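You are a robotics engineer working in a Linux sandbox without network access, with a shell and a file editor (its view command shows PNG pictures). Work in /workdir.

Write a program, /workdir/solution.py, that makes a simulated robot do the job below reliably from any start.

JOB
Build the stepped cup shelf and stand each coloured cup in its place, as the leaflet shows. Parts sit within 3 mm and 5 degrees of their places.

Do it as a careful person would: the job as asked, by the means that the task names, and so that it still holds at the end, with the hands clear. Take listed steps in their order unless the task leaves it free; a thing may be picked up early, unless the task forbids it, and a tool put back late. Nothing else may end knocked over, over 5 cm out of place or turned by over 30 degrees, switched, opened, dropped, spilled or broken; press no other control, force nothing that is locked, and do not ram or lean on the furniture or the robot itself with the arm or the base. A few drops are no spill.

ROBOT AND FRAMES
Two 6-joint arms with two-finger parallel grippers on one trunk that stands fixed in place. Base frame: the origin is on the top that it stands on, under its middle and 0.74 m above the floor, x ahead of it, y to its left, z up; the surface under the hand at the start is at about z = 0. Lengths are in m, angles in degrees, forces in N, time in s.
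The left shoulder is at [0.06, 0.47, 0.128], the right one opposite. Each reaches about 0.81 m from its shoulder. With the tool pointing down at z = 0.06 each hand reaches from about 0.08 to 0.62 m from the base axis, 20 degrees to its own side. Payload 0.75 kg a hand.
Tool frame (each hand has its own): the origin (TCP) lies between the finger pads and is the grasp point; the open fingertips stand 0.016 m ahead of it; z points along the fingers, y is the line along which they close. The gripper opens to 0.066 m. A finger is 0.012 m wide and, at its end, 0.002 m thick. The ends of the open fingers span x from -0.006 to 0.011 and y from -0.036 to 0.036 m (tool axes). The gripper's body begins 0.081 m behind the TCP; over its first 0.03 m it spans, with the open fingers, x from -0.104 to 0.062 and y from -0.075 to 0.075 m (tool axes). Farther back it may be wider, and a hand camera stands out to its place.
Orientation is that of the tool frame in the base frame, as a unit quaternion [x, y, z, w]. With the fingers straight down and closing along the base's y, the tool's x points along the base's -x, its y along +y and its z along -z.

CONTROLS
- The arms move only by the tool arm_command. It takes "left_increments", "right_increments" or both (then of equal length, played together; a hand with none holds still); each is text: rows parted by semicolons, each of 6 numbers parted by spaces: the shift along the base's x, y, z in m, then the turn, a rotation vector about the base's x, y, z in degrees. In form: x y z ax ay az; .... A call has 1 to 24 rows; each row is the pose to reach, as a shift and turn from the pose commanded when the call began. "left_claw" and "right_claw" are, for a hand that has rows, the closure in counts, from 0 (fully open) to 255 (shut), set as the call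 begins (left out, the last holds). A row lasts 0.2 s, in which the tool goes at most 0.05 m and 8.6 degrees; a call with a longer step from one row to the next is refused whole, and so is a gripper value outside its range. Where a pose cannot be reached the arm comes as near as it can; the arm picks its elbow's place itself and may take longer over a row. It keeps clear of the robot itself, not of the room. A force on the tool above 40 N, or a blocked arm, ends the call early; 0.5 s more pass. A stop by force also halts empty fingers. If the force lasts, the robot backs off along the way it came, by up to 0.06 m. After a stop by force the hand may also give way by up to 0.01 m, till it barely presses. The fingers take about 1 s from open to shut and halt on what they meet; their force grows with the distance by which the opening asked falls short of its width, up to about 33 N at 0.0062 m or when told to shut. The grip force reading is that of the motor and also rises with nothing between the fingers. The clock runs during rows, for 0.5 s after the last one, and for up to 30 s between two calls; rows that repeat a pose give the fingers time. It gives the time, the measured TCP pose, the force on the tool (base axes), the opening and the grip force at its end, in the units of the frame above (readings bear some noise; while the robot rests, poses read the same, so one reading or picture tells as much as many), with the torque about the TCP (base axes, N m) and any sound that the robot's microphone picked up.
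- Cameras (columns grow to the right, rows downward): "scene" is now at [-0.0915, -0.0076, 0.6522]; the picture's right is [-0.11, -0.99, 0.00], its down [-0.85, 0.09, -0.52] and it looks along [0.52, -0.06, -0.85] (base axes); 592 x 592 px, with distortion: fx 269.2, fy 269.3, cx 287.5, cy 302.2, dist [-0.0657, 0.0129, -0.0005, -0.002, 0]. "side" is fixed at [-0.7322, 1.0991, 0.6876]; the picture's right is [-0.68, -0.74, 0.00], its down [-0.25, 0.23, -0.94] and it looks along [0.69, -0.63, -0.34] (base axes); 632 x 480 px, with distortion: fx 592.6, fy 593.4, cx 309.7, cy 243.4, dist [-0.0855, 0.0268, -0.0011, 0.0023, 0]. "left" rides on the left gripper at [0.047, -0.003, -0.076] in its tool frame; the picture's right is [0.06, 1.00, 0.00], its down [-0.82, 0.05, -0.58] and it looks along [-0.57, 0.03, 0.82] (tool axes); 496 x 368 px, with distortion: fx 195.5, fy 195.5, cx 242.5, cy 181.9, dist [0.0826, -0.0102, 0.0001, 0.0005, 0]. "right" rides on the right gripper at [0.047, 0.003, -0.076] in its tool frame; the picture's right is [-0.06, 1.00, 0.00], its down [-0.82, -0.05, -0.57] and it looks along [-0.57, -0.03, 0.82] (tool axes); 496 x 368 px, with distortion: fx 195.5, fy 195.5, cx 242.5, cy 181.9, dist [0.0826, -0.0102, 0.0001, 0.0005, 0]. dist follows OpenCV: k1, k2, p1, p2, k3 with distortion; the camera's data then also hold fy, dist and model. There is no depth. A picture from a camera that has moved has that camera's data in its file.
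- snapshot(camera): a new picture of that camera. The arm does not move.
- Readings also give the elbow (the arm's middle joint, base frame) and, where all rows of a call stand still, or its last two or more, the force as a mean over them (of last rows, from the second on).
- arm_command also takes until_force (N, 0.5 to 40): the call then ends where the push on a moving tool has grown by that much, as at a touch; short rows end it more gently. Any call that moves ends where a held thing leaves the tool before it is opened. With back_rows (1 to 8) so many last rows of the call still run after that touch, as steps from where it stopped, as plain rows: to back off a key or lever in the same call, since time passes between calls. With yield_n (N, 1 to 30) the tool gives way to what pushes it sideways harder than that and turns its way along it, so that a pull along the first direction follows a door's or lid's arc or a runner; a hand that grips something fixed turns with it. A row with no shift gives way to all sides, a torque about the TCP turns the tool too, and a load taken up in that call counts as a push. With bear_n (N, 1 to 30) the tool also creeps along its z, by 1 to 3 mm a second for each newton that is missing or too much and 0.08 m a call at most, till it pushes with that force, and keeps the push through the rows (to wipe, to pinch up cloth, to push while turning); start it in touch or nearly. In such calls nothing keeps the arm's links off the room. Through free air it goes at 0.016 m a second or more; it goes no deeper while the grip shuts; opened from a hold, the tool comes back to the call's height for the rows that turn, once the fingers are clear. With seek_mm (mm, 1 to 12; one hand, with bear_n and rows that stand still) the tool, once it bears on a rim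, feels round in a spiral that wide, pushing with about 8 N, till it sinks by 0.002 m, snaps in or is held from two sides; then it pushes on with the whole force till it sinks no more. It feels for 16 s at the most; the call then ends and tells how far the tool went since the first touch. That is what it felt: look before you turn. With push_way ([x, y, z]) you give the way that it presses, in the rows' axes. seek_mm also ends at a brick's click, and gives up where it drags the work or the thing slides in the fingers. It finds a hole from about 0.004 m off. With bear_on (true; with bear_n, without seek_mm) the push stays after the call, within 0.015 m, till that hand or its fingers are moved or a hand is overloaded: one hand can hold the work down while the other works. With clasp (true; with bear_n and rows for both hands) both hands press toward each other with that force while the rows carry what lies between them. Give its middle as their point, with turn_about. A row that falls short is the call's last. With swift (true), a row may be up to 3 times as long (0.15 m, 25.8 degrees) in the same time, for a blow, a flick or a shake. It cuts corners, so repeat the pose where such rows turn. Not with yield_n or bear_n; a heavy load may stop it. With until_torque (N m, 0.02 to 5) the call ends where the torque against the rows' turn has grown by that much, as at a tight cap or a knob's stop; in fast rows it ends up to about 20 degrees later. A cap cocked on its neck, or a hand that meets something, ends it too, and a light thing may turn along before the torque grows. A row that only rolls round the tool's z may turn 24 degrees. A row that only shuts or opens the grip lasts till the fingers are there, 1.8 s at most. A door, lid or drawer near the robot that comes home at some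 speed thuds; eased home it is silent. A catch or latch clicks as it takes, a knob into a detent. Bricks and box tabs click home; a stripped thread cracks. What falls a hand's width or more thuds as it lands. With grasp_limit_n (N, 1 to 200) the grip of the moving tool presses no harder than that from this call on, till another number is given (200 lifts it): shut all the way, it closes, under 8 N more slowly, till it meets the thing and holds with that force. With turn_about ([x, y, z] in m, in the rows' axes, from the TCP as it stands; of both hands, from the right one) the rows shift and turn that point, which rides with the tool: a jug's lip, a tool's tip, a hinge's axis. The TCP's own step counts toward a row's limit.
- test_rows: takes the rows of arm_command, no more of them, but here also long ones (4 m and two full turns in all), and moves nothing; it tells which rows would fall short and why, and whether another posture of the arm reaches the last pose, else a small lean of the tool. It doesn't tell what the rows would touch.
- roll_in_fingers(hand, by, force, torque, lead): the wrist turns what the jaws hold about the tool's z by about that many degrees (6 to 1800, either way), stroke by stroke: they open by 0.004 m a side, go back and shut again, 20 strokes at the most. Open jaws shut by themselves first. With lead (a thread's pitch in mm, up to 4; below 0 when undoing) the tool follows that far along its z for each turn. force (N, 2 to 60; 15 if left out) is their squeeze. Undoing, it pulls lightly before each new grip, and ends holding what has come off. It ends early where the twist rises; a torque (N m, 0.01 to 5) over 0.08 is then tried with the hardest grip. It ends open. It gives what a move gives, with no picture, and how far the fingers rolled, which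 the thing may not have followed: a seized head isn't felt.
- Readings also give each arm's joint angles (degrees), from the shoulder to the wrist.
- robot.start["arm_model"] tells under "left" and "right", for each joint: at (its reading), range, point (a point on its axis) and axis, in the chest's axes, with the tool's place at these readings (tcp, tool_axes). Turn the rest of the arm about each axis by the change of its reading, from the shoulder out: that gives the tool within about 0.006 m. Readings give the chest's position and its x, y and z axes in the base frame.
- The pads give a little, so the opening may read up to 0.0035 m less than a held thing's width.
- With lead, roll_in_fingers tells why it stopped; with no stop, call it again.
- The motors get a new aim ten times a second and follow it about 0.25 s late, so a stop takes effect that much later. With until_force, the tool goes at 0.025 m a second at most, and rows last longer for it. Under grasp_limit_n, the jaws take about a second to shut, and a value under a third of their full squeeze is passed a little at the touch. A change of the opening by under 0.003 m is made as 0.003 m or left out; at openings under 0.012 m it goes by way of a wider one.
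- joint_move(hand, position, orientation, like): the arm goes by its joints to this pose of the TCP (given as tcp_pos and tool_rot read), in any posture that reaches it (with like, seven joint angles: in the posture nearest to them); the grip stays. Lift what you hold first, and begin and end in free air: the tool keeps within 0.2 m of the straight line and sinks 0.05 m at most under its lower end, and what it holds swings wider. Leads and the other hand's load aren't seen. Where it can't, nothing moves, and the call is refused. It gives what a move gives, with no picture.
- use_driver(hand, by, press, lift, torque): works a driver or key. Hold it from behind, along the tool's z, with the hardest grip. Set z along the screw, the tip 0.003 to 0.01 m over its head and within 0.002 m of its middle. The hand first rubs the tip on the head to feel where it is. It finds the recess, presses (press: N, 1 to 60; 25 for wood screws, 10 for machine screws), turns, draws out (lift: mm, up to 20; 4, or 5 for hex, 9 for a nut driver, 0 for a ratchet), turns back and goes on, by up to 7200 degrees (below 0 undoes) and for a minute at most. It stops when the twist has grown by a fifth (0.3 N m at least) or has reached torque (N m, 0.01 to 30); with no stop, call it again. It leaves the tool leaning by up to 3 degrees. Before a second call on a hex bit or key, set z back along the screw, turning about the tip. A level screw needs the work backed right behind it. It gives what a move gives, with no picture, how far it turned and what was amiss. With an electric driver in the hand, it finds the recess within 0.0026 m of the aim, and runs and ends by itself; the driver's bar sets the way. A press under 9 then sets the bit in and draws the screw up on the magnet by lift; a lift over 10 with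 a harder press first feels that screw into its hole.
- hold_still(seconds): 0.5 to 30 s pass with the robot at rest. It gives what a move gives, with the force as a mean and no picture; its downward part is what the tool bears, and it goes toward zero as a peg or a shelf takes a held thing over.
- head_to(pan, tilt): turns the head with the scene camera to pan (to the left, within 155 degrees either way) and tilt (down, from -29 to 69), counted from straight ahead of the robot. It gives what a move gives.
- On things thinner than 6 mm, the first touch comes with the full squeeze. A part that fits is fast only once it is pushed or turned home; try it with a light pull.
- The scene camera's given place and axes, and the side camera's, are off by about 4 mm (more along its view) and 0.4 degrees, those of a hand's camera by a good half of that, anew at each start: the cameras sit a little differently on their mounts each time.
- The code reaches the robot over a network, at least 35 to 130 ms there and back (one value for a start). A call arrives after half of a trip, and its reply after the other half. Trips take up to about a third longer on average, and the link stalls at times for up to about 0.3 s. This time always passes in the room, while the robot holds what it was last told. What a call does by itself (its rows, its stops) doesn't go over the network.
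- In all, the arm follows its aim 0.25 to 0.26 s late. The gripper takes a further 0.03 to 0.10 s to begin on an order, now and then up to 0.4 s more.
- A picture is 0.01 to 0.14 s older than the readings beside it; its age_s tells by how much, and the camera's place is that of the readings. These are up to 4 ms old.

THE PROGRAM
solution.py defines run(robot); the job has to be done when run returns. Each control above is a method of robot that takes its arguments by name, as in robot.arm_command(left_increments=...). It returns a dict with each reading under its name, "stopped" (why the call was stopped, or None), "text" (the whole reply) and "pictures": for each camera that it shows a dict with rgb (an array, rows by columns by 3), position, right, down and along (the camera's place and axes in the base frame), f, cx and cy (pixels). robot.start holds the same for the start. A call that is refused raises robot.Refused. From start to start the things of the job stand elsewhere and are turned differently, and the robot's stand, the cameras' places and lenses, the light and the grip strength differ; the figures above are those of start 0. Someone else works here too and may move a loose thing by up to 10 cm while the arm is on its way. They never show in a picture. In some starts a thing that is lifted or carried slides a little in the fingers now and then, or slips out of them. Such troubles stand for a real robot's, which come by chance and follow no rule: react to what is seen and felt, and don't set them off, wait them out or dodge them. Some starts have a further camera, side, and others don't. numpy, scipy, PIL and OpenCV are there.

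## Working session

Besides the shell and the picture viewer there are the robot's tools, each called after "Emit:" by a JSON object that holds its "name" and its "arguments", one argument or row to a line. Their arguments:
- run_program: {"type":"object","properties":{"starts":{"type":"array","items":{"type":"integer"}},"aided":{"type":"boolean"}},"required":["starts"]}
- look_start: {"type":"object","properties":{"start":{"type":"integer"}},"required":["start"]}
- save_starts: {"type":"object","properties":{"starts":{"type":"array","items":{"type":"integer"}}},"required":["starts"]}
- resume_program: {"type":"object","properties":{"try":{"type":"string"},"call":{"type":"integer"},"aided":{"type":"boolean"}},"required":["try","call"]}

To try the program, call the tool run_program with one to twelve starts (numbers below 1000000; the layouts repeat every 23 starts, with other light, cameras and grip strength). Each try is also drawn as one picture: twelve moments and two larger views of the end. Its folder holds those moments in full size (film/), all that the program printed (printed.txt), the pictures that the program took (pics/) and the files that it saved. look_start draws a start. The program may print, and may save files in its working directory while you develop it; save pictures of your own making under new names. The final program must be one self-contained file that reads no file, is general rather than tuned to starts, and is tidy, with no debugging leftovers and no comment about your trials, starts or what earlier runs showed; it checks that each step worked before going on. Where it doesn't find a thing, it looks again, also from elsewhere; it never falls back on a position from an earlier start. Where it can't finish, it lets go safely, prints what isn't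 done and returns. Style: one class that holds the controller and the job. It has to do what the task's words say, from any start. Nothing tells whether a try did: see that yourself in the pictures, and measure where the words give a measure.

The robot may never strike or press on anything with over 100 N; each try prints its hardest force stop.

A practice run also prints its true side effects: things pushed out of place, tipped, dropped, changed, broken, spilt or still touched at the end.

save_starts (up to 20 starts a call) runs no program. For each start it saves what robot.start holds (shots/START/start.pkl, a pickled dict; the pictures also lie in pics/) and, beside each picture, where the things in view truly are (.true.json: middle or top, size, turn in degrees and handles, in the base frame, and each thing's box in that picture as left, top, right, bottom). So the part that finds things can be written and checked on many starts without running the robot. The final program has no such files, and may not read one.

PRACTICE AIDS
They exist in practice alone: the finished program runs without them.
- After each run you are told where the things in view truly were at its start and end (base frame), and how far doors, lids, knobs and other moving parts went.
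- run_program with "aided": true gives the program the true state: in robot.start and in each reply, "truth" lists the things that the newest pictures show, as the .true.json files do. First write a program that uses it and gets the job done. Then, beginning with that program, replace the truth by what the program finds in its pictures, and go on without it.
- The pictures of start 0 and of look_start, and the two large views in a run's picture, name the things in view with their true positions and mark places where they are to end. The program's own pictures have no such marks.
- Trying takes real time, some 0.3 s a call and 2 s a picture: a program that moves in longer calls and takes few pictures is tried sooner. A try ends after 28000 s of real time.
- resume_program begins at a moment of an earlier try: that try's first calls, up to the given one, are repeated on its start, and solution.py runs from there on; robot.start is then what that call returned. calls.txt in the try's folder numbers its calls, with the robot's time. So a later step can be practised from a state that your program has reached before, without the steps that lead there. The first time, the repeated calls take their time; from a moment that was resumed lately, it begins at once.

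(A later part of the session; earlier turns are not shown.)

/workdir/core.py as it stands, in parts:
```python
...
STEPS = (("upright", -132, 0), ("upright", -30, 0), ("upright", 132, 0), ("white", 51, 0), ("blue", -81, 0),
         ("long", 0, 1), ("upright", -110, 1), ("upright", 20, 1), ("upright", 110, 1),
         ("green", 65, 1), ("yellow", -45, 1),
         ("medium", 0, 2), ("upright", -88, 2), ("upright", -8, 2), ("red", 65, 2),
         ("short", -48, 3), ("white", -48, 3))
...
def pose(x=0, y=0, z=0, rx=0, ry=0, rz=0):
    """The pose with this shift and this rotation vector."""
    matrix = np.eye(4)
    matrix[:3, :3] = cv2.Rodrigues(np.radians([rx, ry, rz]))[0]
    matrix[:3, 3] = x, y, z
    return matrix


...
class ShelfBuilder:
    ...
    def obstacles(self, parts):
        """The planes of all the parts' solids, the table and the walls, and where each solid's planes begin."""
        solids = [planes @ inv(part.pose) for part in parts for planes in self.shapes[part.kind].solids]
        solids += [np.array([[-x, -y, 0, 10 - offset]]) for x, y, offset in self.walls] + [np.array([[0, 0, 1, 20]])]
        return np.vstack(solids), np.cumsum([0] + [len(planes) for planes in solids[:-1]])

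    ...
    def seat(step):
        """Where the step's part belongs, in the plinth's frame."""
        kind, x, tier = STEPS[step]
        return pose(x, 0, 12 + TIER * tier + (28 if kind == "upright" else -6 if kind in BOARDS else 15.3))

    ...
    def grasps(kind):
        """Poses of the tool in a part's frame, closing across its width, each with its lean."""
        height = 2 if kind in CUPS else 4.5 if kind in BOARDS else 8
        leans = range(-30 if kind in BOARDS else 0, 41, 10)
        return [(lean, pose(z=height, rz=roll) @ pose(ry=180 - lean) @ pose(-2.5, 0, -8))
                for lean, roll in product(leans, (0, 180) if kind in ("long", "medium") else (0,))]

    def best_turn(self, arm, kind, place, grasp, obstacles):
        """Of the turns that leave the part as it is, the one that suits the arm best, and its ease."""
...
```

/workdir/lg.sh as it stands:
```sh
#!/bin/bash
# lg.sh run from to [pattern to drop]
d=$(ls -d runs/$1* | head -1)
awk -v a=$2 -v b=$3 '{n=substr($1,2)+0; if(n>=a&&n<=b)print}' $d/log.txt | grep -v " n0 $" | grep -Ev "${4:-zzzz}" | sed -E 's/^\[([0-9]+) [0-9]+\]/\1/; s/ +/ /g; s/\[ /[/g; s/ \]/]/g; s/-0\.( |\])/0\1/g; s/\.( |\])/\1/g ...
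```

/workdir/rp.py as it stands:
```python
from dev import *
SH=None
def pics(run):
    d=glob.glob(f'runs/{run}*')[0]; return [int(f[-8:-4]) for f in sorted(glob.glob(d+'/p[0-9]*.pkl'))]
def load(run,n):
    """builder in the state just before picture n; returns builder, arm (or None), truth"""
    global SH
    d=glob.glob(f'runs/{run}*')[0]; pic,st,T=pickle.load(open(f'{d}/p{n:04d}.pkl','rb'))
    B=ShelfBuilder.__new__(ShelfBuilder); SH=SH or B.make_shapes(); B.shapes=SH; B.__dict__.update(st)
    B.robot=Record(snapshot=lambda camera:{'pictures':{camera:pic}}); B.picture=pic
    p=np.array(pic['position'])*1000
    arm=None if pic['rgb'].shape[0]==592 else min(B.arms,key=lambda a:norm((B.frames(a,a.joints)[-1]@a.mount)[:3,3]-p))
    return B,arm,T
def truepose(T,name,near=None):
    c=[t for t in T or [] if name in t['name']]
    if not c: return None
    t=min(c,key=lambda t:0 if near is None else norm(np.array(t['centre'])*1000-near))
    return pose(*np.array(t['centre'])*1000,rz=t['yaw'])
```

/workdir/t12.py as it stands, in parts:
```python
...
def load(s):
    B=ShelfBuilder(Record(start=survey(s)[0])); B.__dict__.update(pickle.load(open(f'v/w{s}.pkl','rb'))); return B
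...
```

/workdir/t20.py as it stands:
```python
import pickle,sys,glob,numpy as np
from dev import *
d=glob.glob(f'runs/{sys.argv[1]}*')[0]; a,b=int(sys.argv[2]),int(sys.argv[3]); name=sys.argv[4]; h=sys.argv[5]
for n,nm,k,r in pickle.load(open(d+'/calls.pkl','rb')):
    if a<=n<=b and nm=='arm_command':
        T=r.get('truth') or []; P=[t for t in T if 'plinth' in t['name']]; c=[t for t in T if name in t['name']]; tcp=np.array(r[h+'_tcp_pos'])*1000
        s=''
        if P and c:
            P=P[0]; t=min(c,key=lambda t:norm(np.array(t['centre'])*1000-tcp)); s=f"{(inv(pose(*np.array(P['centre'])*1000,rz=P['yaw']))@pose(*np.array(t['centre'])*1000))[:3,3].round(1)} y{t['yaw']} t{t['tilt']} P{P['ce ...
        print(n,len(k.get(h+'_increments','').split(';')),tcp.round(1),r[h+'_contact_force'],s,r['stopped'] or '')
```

```bash
cd /workdir && grep "=====\|TROUBLE\|PICK\|PUT\|settle\|travel" runs/014_start2/log.txt | sed -n '8,40p' | cut -c1-130; grep -rl "fall short\|fell short\|falls short" runs/*/printed.txt | head -3; grep -h "short" runs/00[3-9]*/printed.txt runs/010*/printed.txt | head -5 | cut -c1-600
```

```text
[20 68]   travel left [335.3 -33.9 160. ] room 106
[23 76]   travel left [335.  -33.5 130. ] room 73
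[24 76] ===== slide_plinth cpu 14
[24 76] PICK short right lean 10 ease 1.00 [210.5 -83.7   9.2]
[26 86]   travel left [280. 480. 300.] room 70
[28 93]   travel right [211.4 -82.2  72. ] room 40
[30 95]   settle 1 [ 1.  -1.3]
[33 99] PUT short
[34 104]   travel right [  79.5 -159.1   52.7] room 53
[39 107]   settle 4 [ 0.4 -0.1]
[42 111] ===== slide_plinth cpu 15
[42 111] PICK blue left lean 10 ease 1.00 [212.4 176.6  15.3]
[44 122]   travel right [ 280. -480.  300.] room 50
[46 130]   travel left [211.3 176.6  75.7] room 28
[49 132]   settle 2 [ 0.4 -0.8]
[52 138] PUT blue
[53 141]   travel left [217.5 260.   55.6] room 33
[58 144]   settle 4 [ 0.8 -0.8]
[61 148] ===== slide_plinth cpu 18
[61 148] PICK yellow left lean 10 ease 1.00 [159.7  72.3  15.6]
[64 165]   travel left [160.7  72.9  75.9] room 28
[66 166]   settle 1 [1.2 1.4]
[69 172] PUT yellow
[70 176]   travel left [ 61.2 160.7  58.2] room 41
[72 177]   settle 1 [ 0.6 -1.8]
[75 181] ===== slide_plinth cpu 22
[77 190]   travel left [345.1  94.3  68.5] room 29
[83 195]   settle 4 [0.6 0.3]
[91 208] ===== slide_plinth cpu 24
[91 208] ===== make_room cpu 24
[91 208] PICK white left lean 40 ease 0.80 [-6.4 90.4 15.5]
[93 220]   travel left [-8.  93.2 75.2] room 16
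[97 223]   settle 3 [0.8 0.5]
runs/004_start0/printed.txt
left hand would fall short: row 1, 2, 3 (row 1: the arm is stretched; short by 0.226 m and 0.0 degrees; no clear posture reaches the last pose from here)
```

```bash
cd /workdir && ./lg.sh 014_start2 93 125 "plinth true| fit " | head -50; python3 - <<'E'
import pickle,numpy as np
C=pickle.load(open('runs/014_start2/calls.pkl','rb'))
for n,nm,k,r in C:
    if 97<=n<=108 and nm=='arm_command':
        print(n,len(k.get('left_increments','').split(';')),k.get('left_increments','').split(';')[-1],r['left_tcp_pos'],r['left_joint angles'],r['t'])
E
```

```text
93 travel left [-8 93.2 75.2] room 16
94 look left shelf True off [1 -0.1 0.3 -1.6 0.4 1.4 -0.3 0 0.1 -0.1 0 0] w66.0
97 settle 3 [0.8 0.5]
98 follow 1 miss [1.3 -2] F [0.9 -1 2.9]
99 claw (0, 14) w37.3 f 12.9
100 follow 1 miss [0.6 -0.7] F [-0.7 0 -4.4]
100 PUT white
104 travel left [83.8 79 56] room 5
105 look left shelf None off [1 -0.1 0.3 -1.6 0.4 1.4 -0.3 0 0.1 -0.1 0 0] w37.3
105 held true-est [-0.2 -1.3 -0.9] yaw 99/167.3 tilt 7/6.8
110 settle 5 [27 121.1]
112 follow 1 miss [26.4 120.9] F [-0.4 -1.7 1.6]
114 look left shelf None off [1 -0.1 0.3 -1.6 0.4 1.4 -0.3 0 0.1 -0.1 0 0] w37.3
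114 held true-est [1.1 -0.7 -0.5] yaw 100/168.7 tilt 6/6.3
119 settle 5 [26 120.4]
121 follow 1 miss [26.2 120.3] F [0.1 0.8 1.6]
123 look left shelf None off [1 -0.1 0.3 -1.6 0.4 1.4 -0.3 0 0.1 -0.1 0 0] w37.3
123 held true-est [0.5 -0.9 -0.8] yaw 100/168.8 tilt 5/5.9
97 1 0.00062 0.00336 -0.00767 1.13770 -0.84858 -1.00510 [-0.0151, 0.095, 0.0663] [117.5, 2.9, 0.0, 130.9, -62.2, 37.2, 104.9] 222.6
98 4  -0.00020 0.00152 -0.04134 0.71318 0.13520 0.40866 [-0.0147, 0.0959, 0.0272] [117.6, 9.3, 0.0, 132.6, -71.9, 34.5, 117.2] 224.0
99 1 0.00000 0.00000 0.00000 -0.00000 0.00000 -0.00000 [-0.0153, 0.0968, 0.0254] [117.7, 9.4, 0.0, 132.8, -71.9, 34.1, 117.3] 226.3
100 5  0.00069 -0.00466 0.06002 -1.51680 0.36772 0.40464 [-0.0141, 0.0961, 0.0755] [117.6, 1.6, 0.0, 130.1, -59.1, 38.8, 101.6] 227.9
101 24  0.01691 0.00326 0.25160 13.11069 -3.63397 -6.59705 [-0.0026, 0.0957, 0.3328] [112.6, -7.6, 0.0, 84.1, -25.6, 85.1, 39.9] 235.5
102 24  0.02752 -0.01451 -0.01515 26.41784 11.19002 -71.13821 [0.0259, 0.079, 0.3182] [88.0, 11.0, 0.0, 59.4, 14.8, 111.6, -45.7] 240.9
103 24  0.05512 -0.03786 -0.10394 -17.91849 27.22371 -48.49656 [0.0712, 0.0779, 0.3385] [73.7, 20.3, 0.0, 47.6, 37.5, 125.4, -95.6] 244.3
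104 12  0.00061 0.03654 -0.16500 0.51967 -3.06197 -3.15259 [0.0718, 0.1156, 0.1718] [73.7, 11.3, 0.0, 92.5, 26.4, 96.7, -118.8] 247.2
106 13  0.00147 -0.00644 -0.02696 -1.25183 0.39909 0.08242 [0.0726, 0.111, 0.1515] [73.6, 11.9, 0.0, 95.4, 26.5, 91.7, -121.8] 250.7
107 11  0.00248 -0.00384 -0.00908 -0.46919 0.78469 0.84480 [0.0749, 0.1071, 0.1413] [73.0, 13.0, 0.0, 96.0, 27.3, 89.9, -122.6] 253.4
108 11  0.00380 -0.00251 0.00160 -0.47547 -0.16577 0.40649 [0.079, 0.1055, 0.1433] [72.6, 12.9, 0.0, 95.6, 27.2, 89.9, -122.6] 256.2
```

```bash
cd /workdir && cat > t22.py <<'E'
"""slides in the fingers: change of (thing - tcp) along the tool while held"""
import pickle,sys,glob,numpy as np
from numpy.linalg import norm
from scipy.spatial.transform import Rotation as R
for d in sorted(glob.glob(f'runs/{sys.argv[1]}*')):
    ref={'left':None,'right':None}; picks=0
    for n,nm,k,r in pickle.load(open(d+'/calls.pkl','rb')):
        T=r.get('truth')
        if not T or nm!='arm_command': continue
        for h in ref:
            if h+'_increments' not in k: continue
            p=np.array(r[h+'_tcp_pos'])*1000; M=R.from_quat(r[h+'_tool_rot']).as_matrix()
            if k.get(h+'_claw')==255:
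                i=min(range(len(T)),key=lambda i:norm(np.array(T[i]['centre'])*1000-p)); c=np.array(T[i]['centre'])*1000
                ref[h]=[i,M.T@(c-p),c,n,len(T)] if norm(c-p)<35 else None; picks+=1
            elif h+'_claw' in k: ref[h]=None
            elif ref[h] and len(T)==ref[h][4]:
                t=T[ref[h][0]]; c=np.array(t['centre'])*1000; g=M.T@(c-p)
                if norm(g-ref[h][1])>3.5: print(d[5:],'pick',picks,'call',n,'+%d'%(n-ref[h][3]),t['name'],(g-ref[h][1]).round(0),'at',(c-ref[h][2]).round(0),'tilt',t['tilt'],'w%.0f'%(r[h+'_width']*1000),(r['stopped'] or '')[:16])
                ref[h][1]=g
E
python3 t22.py 014 | head -40; python3 t22.py 013
```

```text
014_start0 pick 4 call 88 +2 shelf upright [-3. -0.  3.] at [-123.  -34.   49.] tilt 19 w57 
014_start1 pick 1 call 35 +2 long shelf board [13. 14. 78.] at [-6. -1.  0.] tilt 0 w0 stopped in row 3
014_start2 pick 5 call 101 +2 glazed cup [  4. -10.   0.] at [  2.  -1. 305.] tilt 13 w37 
014_start2 pick 5 call 102 +3 glazed cup [-6. -1. -3.] at [ 29. -16. 296.] tilt 32 w37 
014_start3 pick 4 call 86 +2 shelf upright [ 0. -7. -2.] at [-85. -52.  71.] tilt 17 w57 
014_start3 pick 4 call 87 +3 shelf upright [-3.  1. -0.] at [-131.  -77.   40.] tilt 1 w57 
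014_start3 pick 6 call 120 +2 shelf upright [-0. -5. -2.] at [ -25. -261.   48.] tilt 11 w57 
014_start3 pick 8 call 162 +2 glazed cup [-3. -4.  0.] at [ 87.  94. 117.] tilt 1 w38 
014_start3 pick 9 call 181 +2 glazed cup [-1. -6. -0.] at [ 1.  9. 90.] tilt 1 w37 
014_start3 pick 9 call 182 +3 glazed cup [ 6.  2. -0.] at [-5.  3. 88.] tilt 1 w37 
014_start3 pick 9 call 183 +4 glazed cup [-2.  4.  0.] at [ 2. -3. 36.] tilt 0 w37 
014_start3 pick 10 call 213 +2 long shelf board [ 3. -2. -1.] at [-39. 189. 145.] tilt 7 w57 
014_start3 pick 10 call 216 +5 long shelf board [ 0. -0.  4.] at [-112.  351.   91.] tilt 0 w57 
014_start4 pick 1 call 32 +2 glazed cup [-7.  3.  2.] at [-4. 37. 78.] tilt 16 w38 
014_start4 pick 1 call 33 +3 glazed cup [5. 3. 1.] at [-10.  68.  78.] tilt 5 w38 
014_start4 pick 2 call 51 +2 glazed cup [ 7. -1. -0.] at [-155.  138.   76.] tilt 0 w38 
014_start4 pick 3 call 67 +2 glazed cup [-9.  2.  2.] at [-104.  -21.   74.] tilt 3 w39 
014_start4 pick 10 call 179 +13 shelf upright [ 6. -4.  0.] at [-233.  -10.   24.] tilt 2 w57 
014_start4 pick 11 call 192 +2 shelf upright [-5. -1. -1.] at [-233. -160.   44.] tilt 1 w57 
014_start4 pick 12 call 210 +2 shelf upright [-8. -0.  0.] at [-168. -329.   48.] tilt 2 w57 
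014_start4 pick 13 call 228 +2 glazed cup [-10.  -2.   0.] at [ 53. -56.  81.] tilt 1 w39 
014_start4 pick 13 call 229 +3 glazed cup [-1.  9. -0.] at [124. -96.  69.] tilt 0 w39 
014_start4 pick 14 call 249 +2 glazed cup [ 8. -5. -1.] at [-2.  0. 52.] tilt 1 w39 
014_start4 pick 14 call 250 +3 glazed cup [-0. -4.  0.] at [-2.  1. 37.] tilt 1 w39 
014_start4 pick 16 call 303 +3 long shelf board [-1.  4. -1.] at [-58. 477. 222.] tilt 7 w57 
014_start4 pick 16 call 304 +4 long shelf board [-4.  0. -1.] at [-164.  594.  114.] tilt 1 w57 
014_start4 pick 18 call 340 +2 shelf upright [-6.  1. -0.] at [-168. -269.  110.] tilt 2 w57 
014_start4 pick 19 call 357 +2 shelf upright [-6. -1. -2.] at [-300. -293.  115.] tilt 1 w57 
014_start4 pick 21 call 397 +2 glazed cup [ 1.  4. -0.] at [-241.  178.  144.] tilt 1 w38 
014_start4 pick 23 call 438 +2 shelf upright [-3.  1. -0.] at [-220. -146.  179.] tilt 2 w57 
014_start4 pick 24 call 458 +2 shelf upright [-5.  1. -0.] at [-232. -252.  173.] tilt 2 w57 
014_start4 pick 25 call 479 +2 glazed cup [-6. -3.  2.] at [ 16. -50. 259.] tilt 8 w38 
014_start4 pick 25 call 480 +3 glazed cup [-6.  9.  1.] at [  90. -144.  259.] tilt 5 w38 
014_start4 pick 26 call 502 +2 glazed cup [-0.  9. -0.] at [-5.  1. 42.] tilt 1 w40 
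014_start4 pick 26 call 503 +3 glazed cup [-8. -3.  1.] at [-1.  5. 35.] tilt 1 w40 
014_start5 pick 9 call 194 +2 long shelf board [ 1. -3.  1.] at [-31. 303. 112.] tilt 1 w57 
014_start6 pick 2 call 53 +1 glazed cup [-1.  0.  4.] at [ 0.  0. 47.] tilt 9 w38 
014_start6 pick 2 call 54 +2 glazed cup [-3. -3. -0.] at [-73.   6.  74.] tilt 7 w38 
014_start6 pick 2 call 55 +3 glazed cup [-2.  4.  0.] at [-143.   16.   73.] tilt 8 w38 
014_start6 pick 5 call 106 +3 shelf upright [-3.  0.  3.] at [-160.   39.   40.] tilt 3 w57 
013_start0 pick 1 call 32 +2 glazed cup [-5. -1.  1.] at [-46.  77.  27.] tilt 1 w39 
013_start0 pick 5 call 95 +2 shelf upright [-4.  0.  3.] at [-137.  -36.   53.] tilt 18 w57 
013_start0 pick 6 call 111 +2 shelf upright [-4.  1.  1.] at [-236. -172.   48.] tilt 1 w57 
013_start0 pick 7 call 132 +2 shelf upright [-2.  0.  8.] at [-113. -273.   65.] tilt 11 w57 
013_start0 pick 11 call 201 +2 glazed cup [ 7.  2. -1.] at [133. -22. 109.] tilt 1 w39 
013_start0 pick 12 call 218 +2 glazed cup [ 3. -6.  0.] at [-3.  1. 86.] tilt 1 w39 
013_start0 pick 12 call 219 +3 glazed cup [4. 2. 0.] at [ 0.  0. 33.] tilt 0 w39 
013_start0 pick 13 call 237 +2 glazed cup [ 5. -4.  1.] at [-1.  0. 87.] tilt 1 w39 
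013_start0 pick 13 call 238 +3 glazed cup [ 3.  2. -3.] at [ 1.  0. 35.] tilt 1 w38 
013_start0 pick 16 call 290 +2 long shelf board [-5.  1.  3.] at [-56. 219. 107.] tilt 0 w57 
013_start0 pick 16 call 291 +3 long shelf board [-1.  8. -2.] at [-280.  391.   97.] tilt 0 w57 
013_start0 pick 19 call 344 +1 shelf upright [ 3. -1. 11.] at [ 1. -1. 38.] tilt 1 w57 
013_start0 pick 19 call 345 +2 shelf upright [-2.  1.  4.] at [ -90. -273.   93.] tilt 12 w57 
013_start0 pick 21 call 383 +3 glazed cup [ 3. -2.  1.] at [-152. -299.  123.] tilt 1 w38 
013_start0 pick 23 call 419 +2 glazed cup [-6.  2.  1.] at [-3. -4. 53.] tilt 0 w39 
013_start0 pick 24 call 437 +2 glazed cup [-7.  2. -1.] at [ 1.  7. 52.] tilt 1 w39 
013_start0 pick 25 call 454 +2 medium shelf board [-1.  3. -2.] at [ 43. 248. 202.] tilt 15 w58 
013_start0 pick 25 call 455 +3 medium shelf board [-7.  0. -1.] at [-157.  584.  173.] tilt 0 w58 
```

```bash
cd /workdir && ./lg.sh 014_start7 180 206 "fit (plinth|upr|long|blue|med)" | cut -c1-110; python3 t20.py 014_start7 184 205 cup left | cut -c1-110
```

```text
180 claw (0, 14) w36.8 f 12.4
181 follow 1 miss [1.2 -0.1] F [0.4 -0.5 -3.4]
181 PUT white
183 travel left [180.7 -16.9 82.4] room 27
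184 fit white 1 m0.69 n58 [0.2 0 0.8 -0.1 0.2 0]
184 look left shelf True off [-0.7 0.2 0.2 0.5 -2.1 1.8 0.3 0.4 0 -0.1 -0.3 0] w36.8
184 plinth true-est [0.6 -3.7 0 0.9]
184 held true-est [0.9 -4 -0.1] yaw 158/-131.0 tilt 1/0.9
187 settle 3 [0.6 -0.6]
188 follow 1 miss [0.2 1.7] F [-0.8 5.6 1.9]
189 claw (66,) w65.9 f 0.0
190 follow 1 miss [1 -0.4] F [0.3 -0.7 -2.9]
191 look left shelf True off [-0.7 0.2 0.2 0.5 -2.1 1.8 0.2 0.3 0 -0.1 -0.3 0] w65.9
191 plinth true-est [0.6 -3.8 0 0.9]
191 fit white 1 m0.65 n77 [-2.1 -0.1 -0.2 -0.1 -0.3 0]
191 SITS white False [-1.6 1.2 0.4 -0.5 0.2]
191 ===== build_in 3 cpu 50
191 PICK white left lean 0 ease 0.48 [182.4 -14.3 39.7]
192 travel left [181.5 -16.1 99.8] room 29
193 look left shelf True off [-0.7 0.2 0.2 0.6 -2.1 1.8 0.2 0.4 0 -0.1 -0.3 0] w65.9
193 plinth true-est [0.5 -3.8 0 0.9]
193 fit white 1 m0.73 n76 [0.1 -0.2 -0.2 -0.1 0 0]
194 settle 1 [0.6 1.7]
195 follow 1 miss [0.3 0.9] F [1 -1.2 1.8]
196 claw (0, 14) w38.4 f 11.6
197 follow 1 miss [0.9 -1.3] F [0.4 -1.1 -3.6]
197 PUT white
199 travel left [180.5 -14.7 82] room 30
200 fit white 1 m0.58 n61 [1.7 0.1 -0.5 -0.1 0.2 0]
200 look left shelf True off [-0.7 0.2 0.2 0.6 -2.1 1.8 -0.1 0.4 0 -0.1 -0.2 0] w38.7
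200 plinth true-est [0.3 -3.9 0 0.9]
200 held true-est [1 -4 -0.3] yaw 38/123.8 tilt 1/0.7
202 settle 2 [0.6 0.3]
203 follow 1 miss [0.9 1.5] F [0.3 0.4 3.5]
204 claw (66,) w65.9 f 0.0
205 follow 1 miss [0.4 -1.5] F [-0.9 -0.8 -2.8]
206 look left shelf True off [-0.7 0.2 0.2 0.6 -2.1 1.8 -0.2 0.4 0.1 -0.1 -0.2 0] w65.9
206 plinth true-est [0.2 -3.9 0 0.9]
206 fit white 1 m0.51 n77 [-1 -1.5 -0.4 0.1 -0.1 0]
206 SITS white False [0.3 2.5 0.1 -0.6 0.1]
206 ===== build_in 3 cpu 53
206 PICK white left lean 0 ease 0.49 [184.1 -16.5 39.4]
185 3 [182.6  -9.5  56.4] [-0.3, 1.4, 2.1] [50.2 -0.4 34. ] y158.0 t1 P[0.174, 0.034]-85.0 
186 1 [182.1 -10.4  56. ] [-1.8, 5.9, -0.5] [50.2 -0.4 33. ] y158.0 t1 P[0.174, 0.034]-85.0 
187 1 [183.2 -10.   53.2] [1.0, -5.2, -0.3] [50.2  0.6 31. ] y158.0 t0 P[0.174, 0.034]-85.0 
188 2 [183.   -9.5  50. ] [-0.8, 5.6, 1.9] [50.2 -0.4 27. ] y158.0 t0 P[0.174, 0.034]-85.0 
189 1 [183.5  -8.8  48.1] [-0.5, 3.2, 1.0] [49.2  0.7 27. ] y158.0 t0 P[0.174, 0.034]-85.0 
190 5 [183.9  -7.8  97.7] [0.3, -0.7, -2.9] [49.2  0.7 27. ] y158.0 t0 P[0.174, 0.034]-85.0 
192 7 [183.1  -8.8 103.8] [-1.3, 6.3, -0.4] [49.2  0.7 27. ] y158.0 t0 P[0.174, 0.034]-85.0 
194 2 [183.9  -9.3  90.2] [0.3, -1.6, 1.7] [49.2  0.7 27. ] y158.0 t0 P[0.174, 0.034]-85.0 
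195 4 [183.1  -9.6  53.4] [1.0, -1.2, 1.8] [49.2  0.7 27. ] y158.0 t0 P[0.174, 0.034]-85.0 
196 1 [182.8  -8.5  50.2] [0.7, -1.4, 2.7] [49.2 -0.3 27. ] y158.0 t0 P[0.174, 0.034]-85.0 
197 5 [183.1  -7.6  99. ] [0.4, -1.1, -3.6] [48.2 -0.2 75. ] y158.0 t0 P[0.174, 0.034]-85.0 
198 24 [183.5  -7.4 100.9] [1.7, -5.6, -2.1] [49.2 -0.3 78. ] y43.0 t1 P[0.174, 0.034]-85.0 
199 3 [182.5  -7.8  84.8] [-0.8, -1.4, 1.8] [50.1 -1.4 61. ] y38.0 t1 P[0.174, 0.034]-85.0 
201 2 [183.4 -10.4  55.5] [-0.6, -1.2, 3.0] [52.2 -0.5 32. ] y38.0 t0 P[0.174, 0.034]-85.0 
202 1 [185.   -9.   55.1] [-2.5, 5.5, -0.3] [50.3  1.6 32. ] y38.0 t0 P[0.174, 0.034]-85.0 
203 2 [185.3  -9.5  50.7] [0.3, 0.4, 3.5] [51.3  1.5 27. ] y38.0 t0 P[0.174, 0.034]-85.0 
204 1 [185.5  -9.5  49.2] [0.4, -0.3, 1.9] [51.3  1.5 27. ] y38.0 t0 P[0.174, 0.034]-85.0 
205 5 [185.5  -9.5  97.7] [-0.9, -0.8, -2.8] [51.3  1.5 27. ] y38.0 t0 P[0.174, 0.034]-85.0 
```

```bash
cd /workdir && export OMP_NUM_THREADS=1 OPENBLAS_NUM_THREADS=1; cat > t23.py <<'E'
from rp import *
import sys
B,_,_=load('014_start4',pics('014_start4')[20])
fixed=[p for p in B.parts if p.kind in('post','foot')]
def ease(site,arm,steps):
    w=1
    for step in steps:
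        shelf=[Record(kind='plinth',pose=site)]+[Record(kind=STEPS[s][0],pose=site@B.seat(s)) for s in range(step)]
        ob=B.obstacles(fixed+shelf); k=STEPS[step][0]; e=-1
        for lean,g in B.grasps(k):
            e=max(e,B.best_turn(arm,k,site@B.seat(step),g,ob)[0])
            if e>=w: break
        w=min(w,e)
    return w
side=int(sys.argv[1])
up=[0,2,6,8,12,13]; cups=[3,4,9,10,14,16]; bo=[5,11,15]
for dyaw in(0,-14,14):
    print('side',side,'dyaw',dyaw,' (L upright, L cups, R cups, R boards) x10; rows x, cols y=0,25..100')
    for x in(130,160,200,230,260):
        row=[]
        for y in(0,25,50,75,100):
            s=pose(x,y,12,rz=90*side+dyaw)
            row.append(''.join('-' if e<=0 else str(min(9,int(e*10))) for e in(ease(s,B.arms[0],up),ease(s,B.arms[0],cups),ease(s,B.arms[1],cups),ease(s,B.arms[1],bo))))
        print(x,*row)
E
(timeout 500 python3 t23.py 1 > /tmp/a1 &  timeout 500 python3 t23.py -1 > /tmp/a2; wait); paste /tmp/a1 /tmp/a2 | sed 's/ (L.*100//'
```

```text
side 1 dyaw 0 
130 9334 9334 9414 9414 9404	130 9336 9436 9436 9436 9405
160 9334 9334 9414 9414 9404	160 9336 9436 9436 9426 94-3
200 9334 9314 9314 9404 9404	200 9336 9436 9436 9416 94--
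230 9334 9314 9314 9404 9404	230 9336 9336 9436 9415 94--
260 9324 9314 9314 9304 94-4	260 9136 9336 9416 94-0 94--
side 1 dyaw -14 
130 9334 9334 9414 8414 6404	130 9336 9436 9436 8436 6405
160 9334 9334 9414 9414 9404	160 9336 9436 9436 9426 94-4
200 9334 9314 9314 9404 9404	200 9336 9436 9436 9416 94-0
230 9334 9314 9314 9404 9404	230 9336 9336 9436 9416 94--
260 9314 9314 9304 9404 94-4	260 9336 9336 9416 94-3 94--
side 1 dyaw 14 
130 9335 9334 9414 9414 9404	130 9336 9436 9436 9436 9413
160 9334 9334 9414 9414 9404	160 9336 9436 9436 9426 9400
200 9334 9324 9314 9414 9404	200 9336 9336 9436 9415 94--
230 9334 9314 9314 9414 94-4	230 9336 9336 9436 9411 94--
260 9334 9314 9314 9314 94-4	260 9136 9336 9415 941- 94--
```

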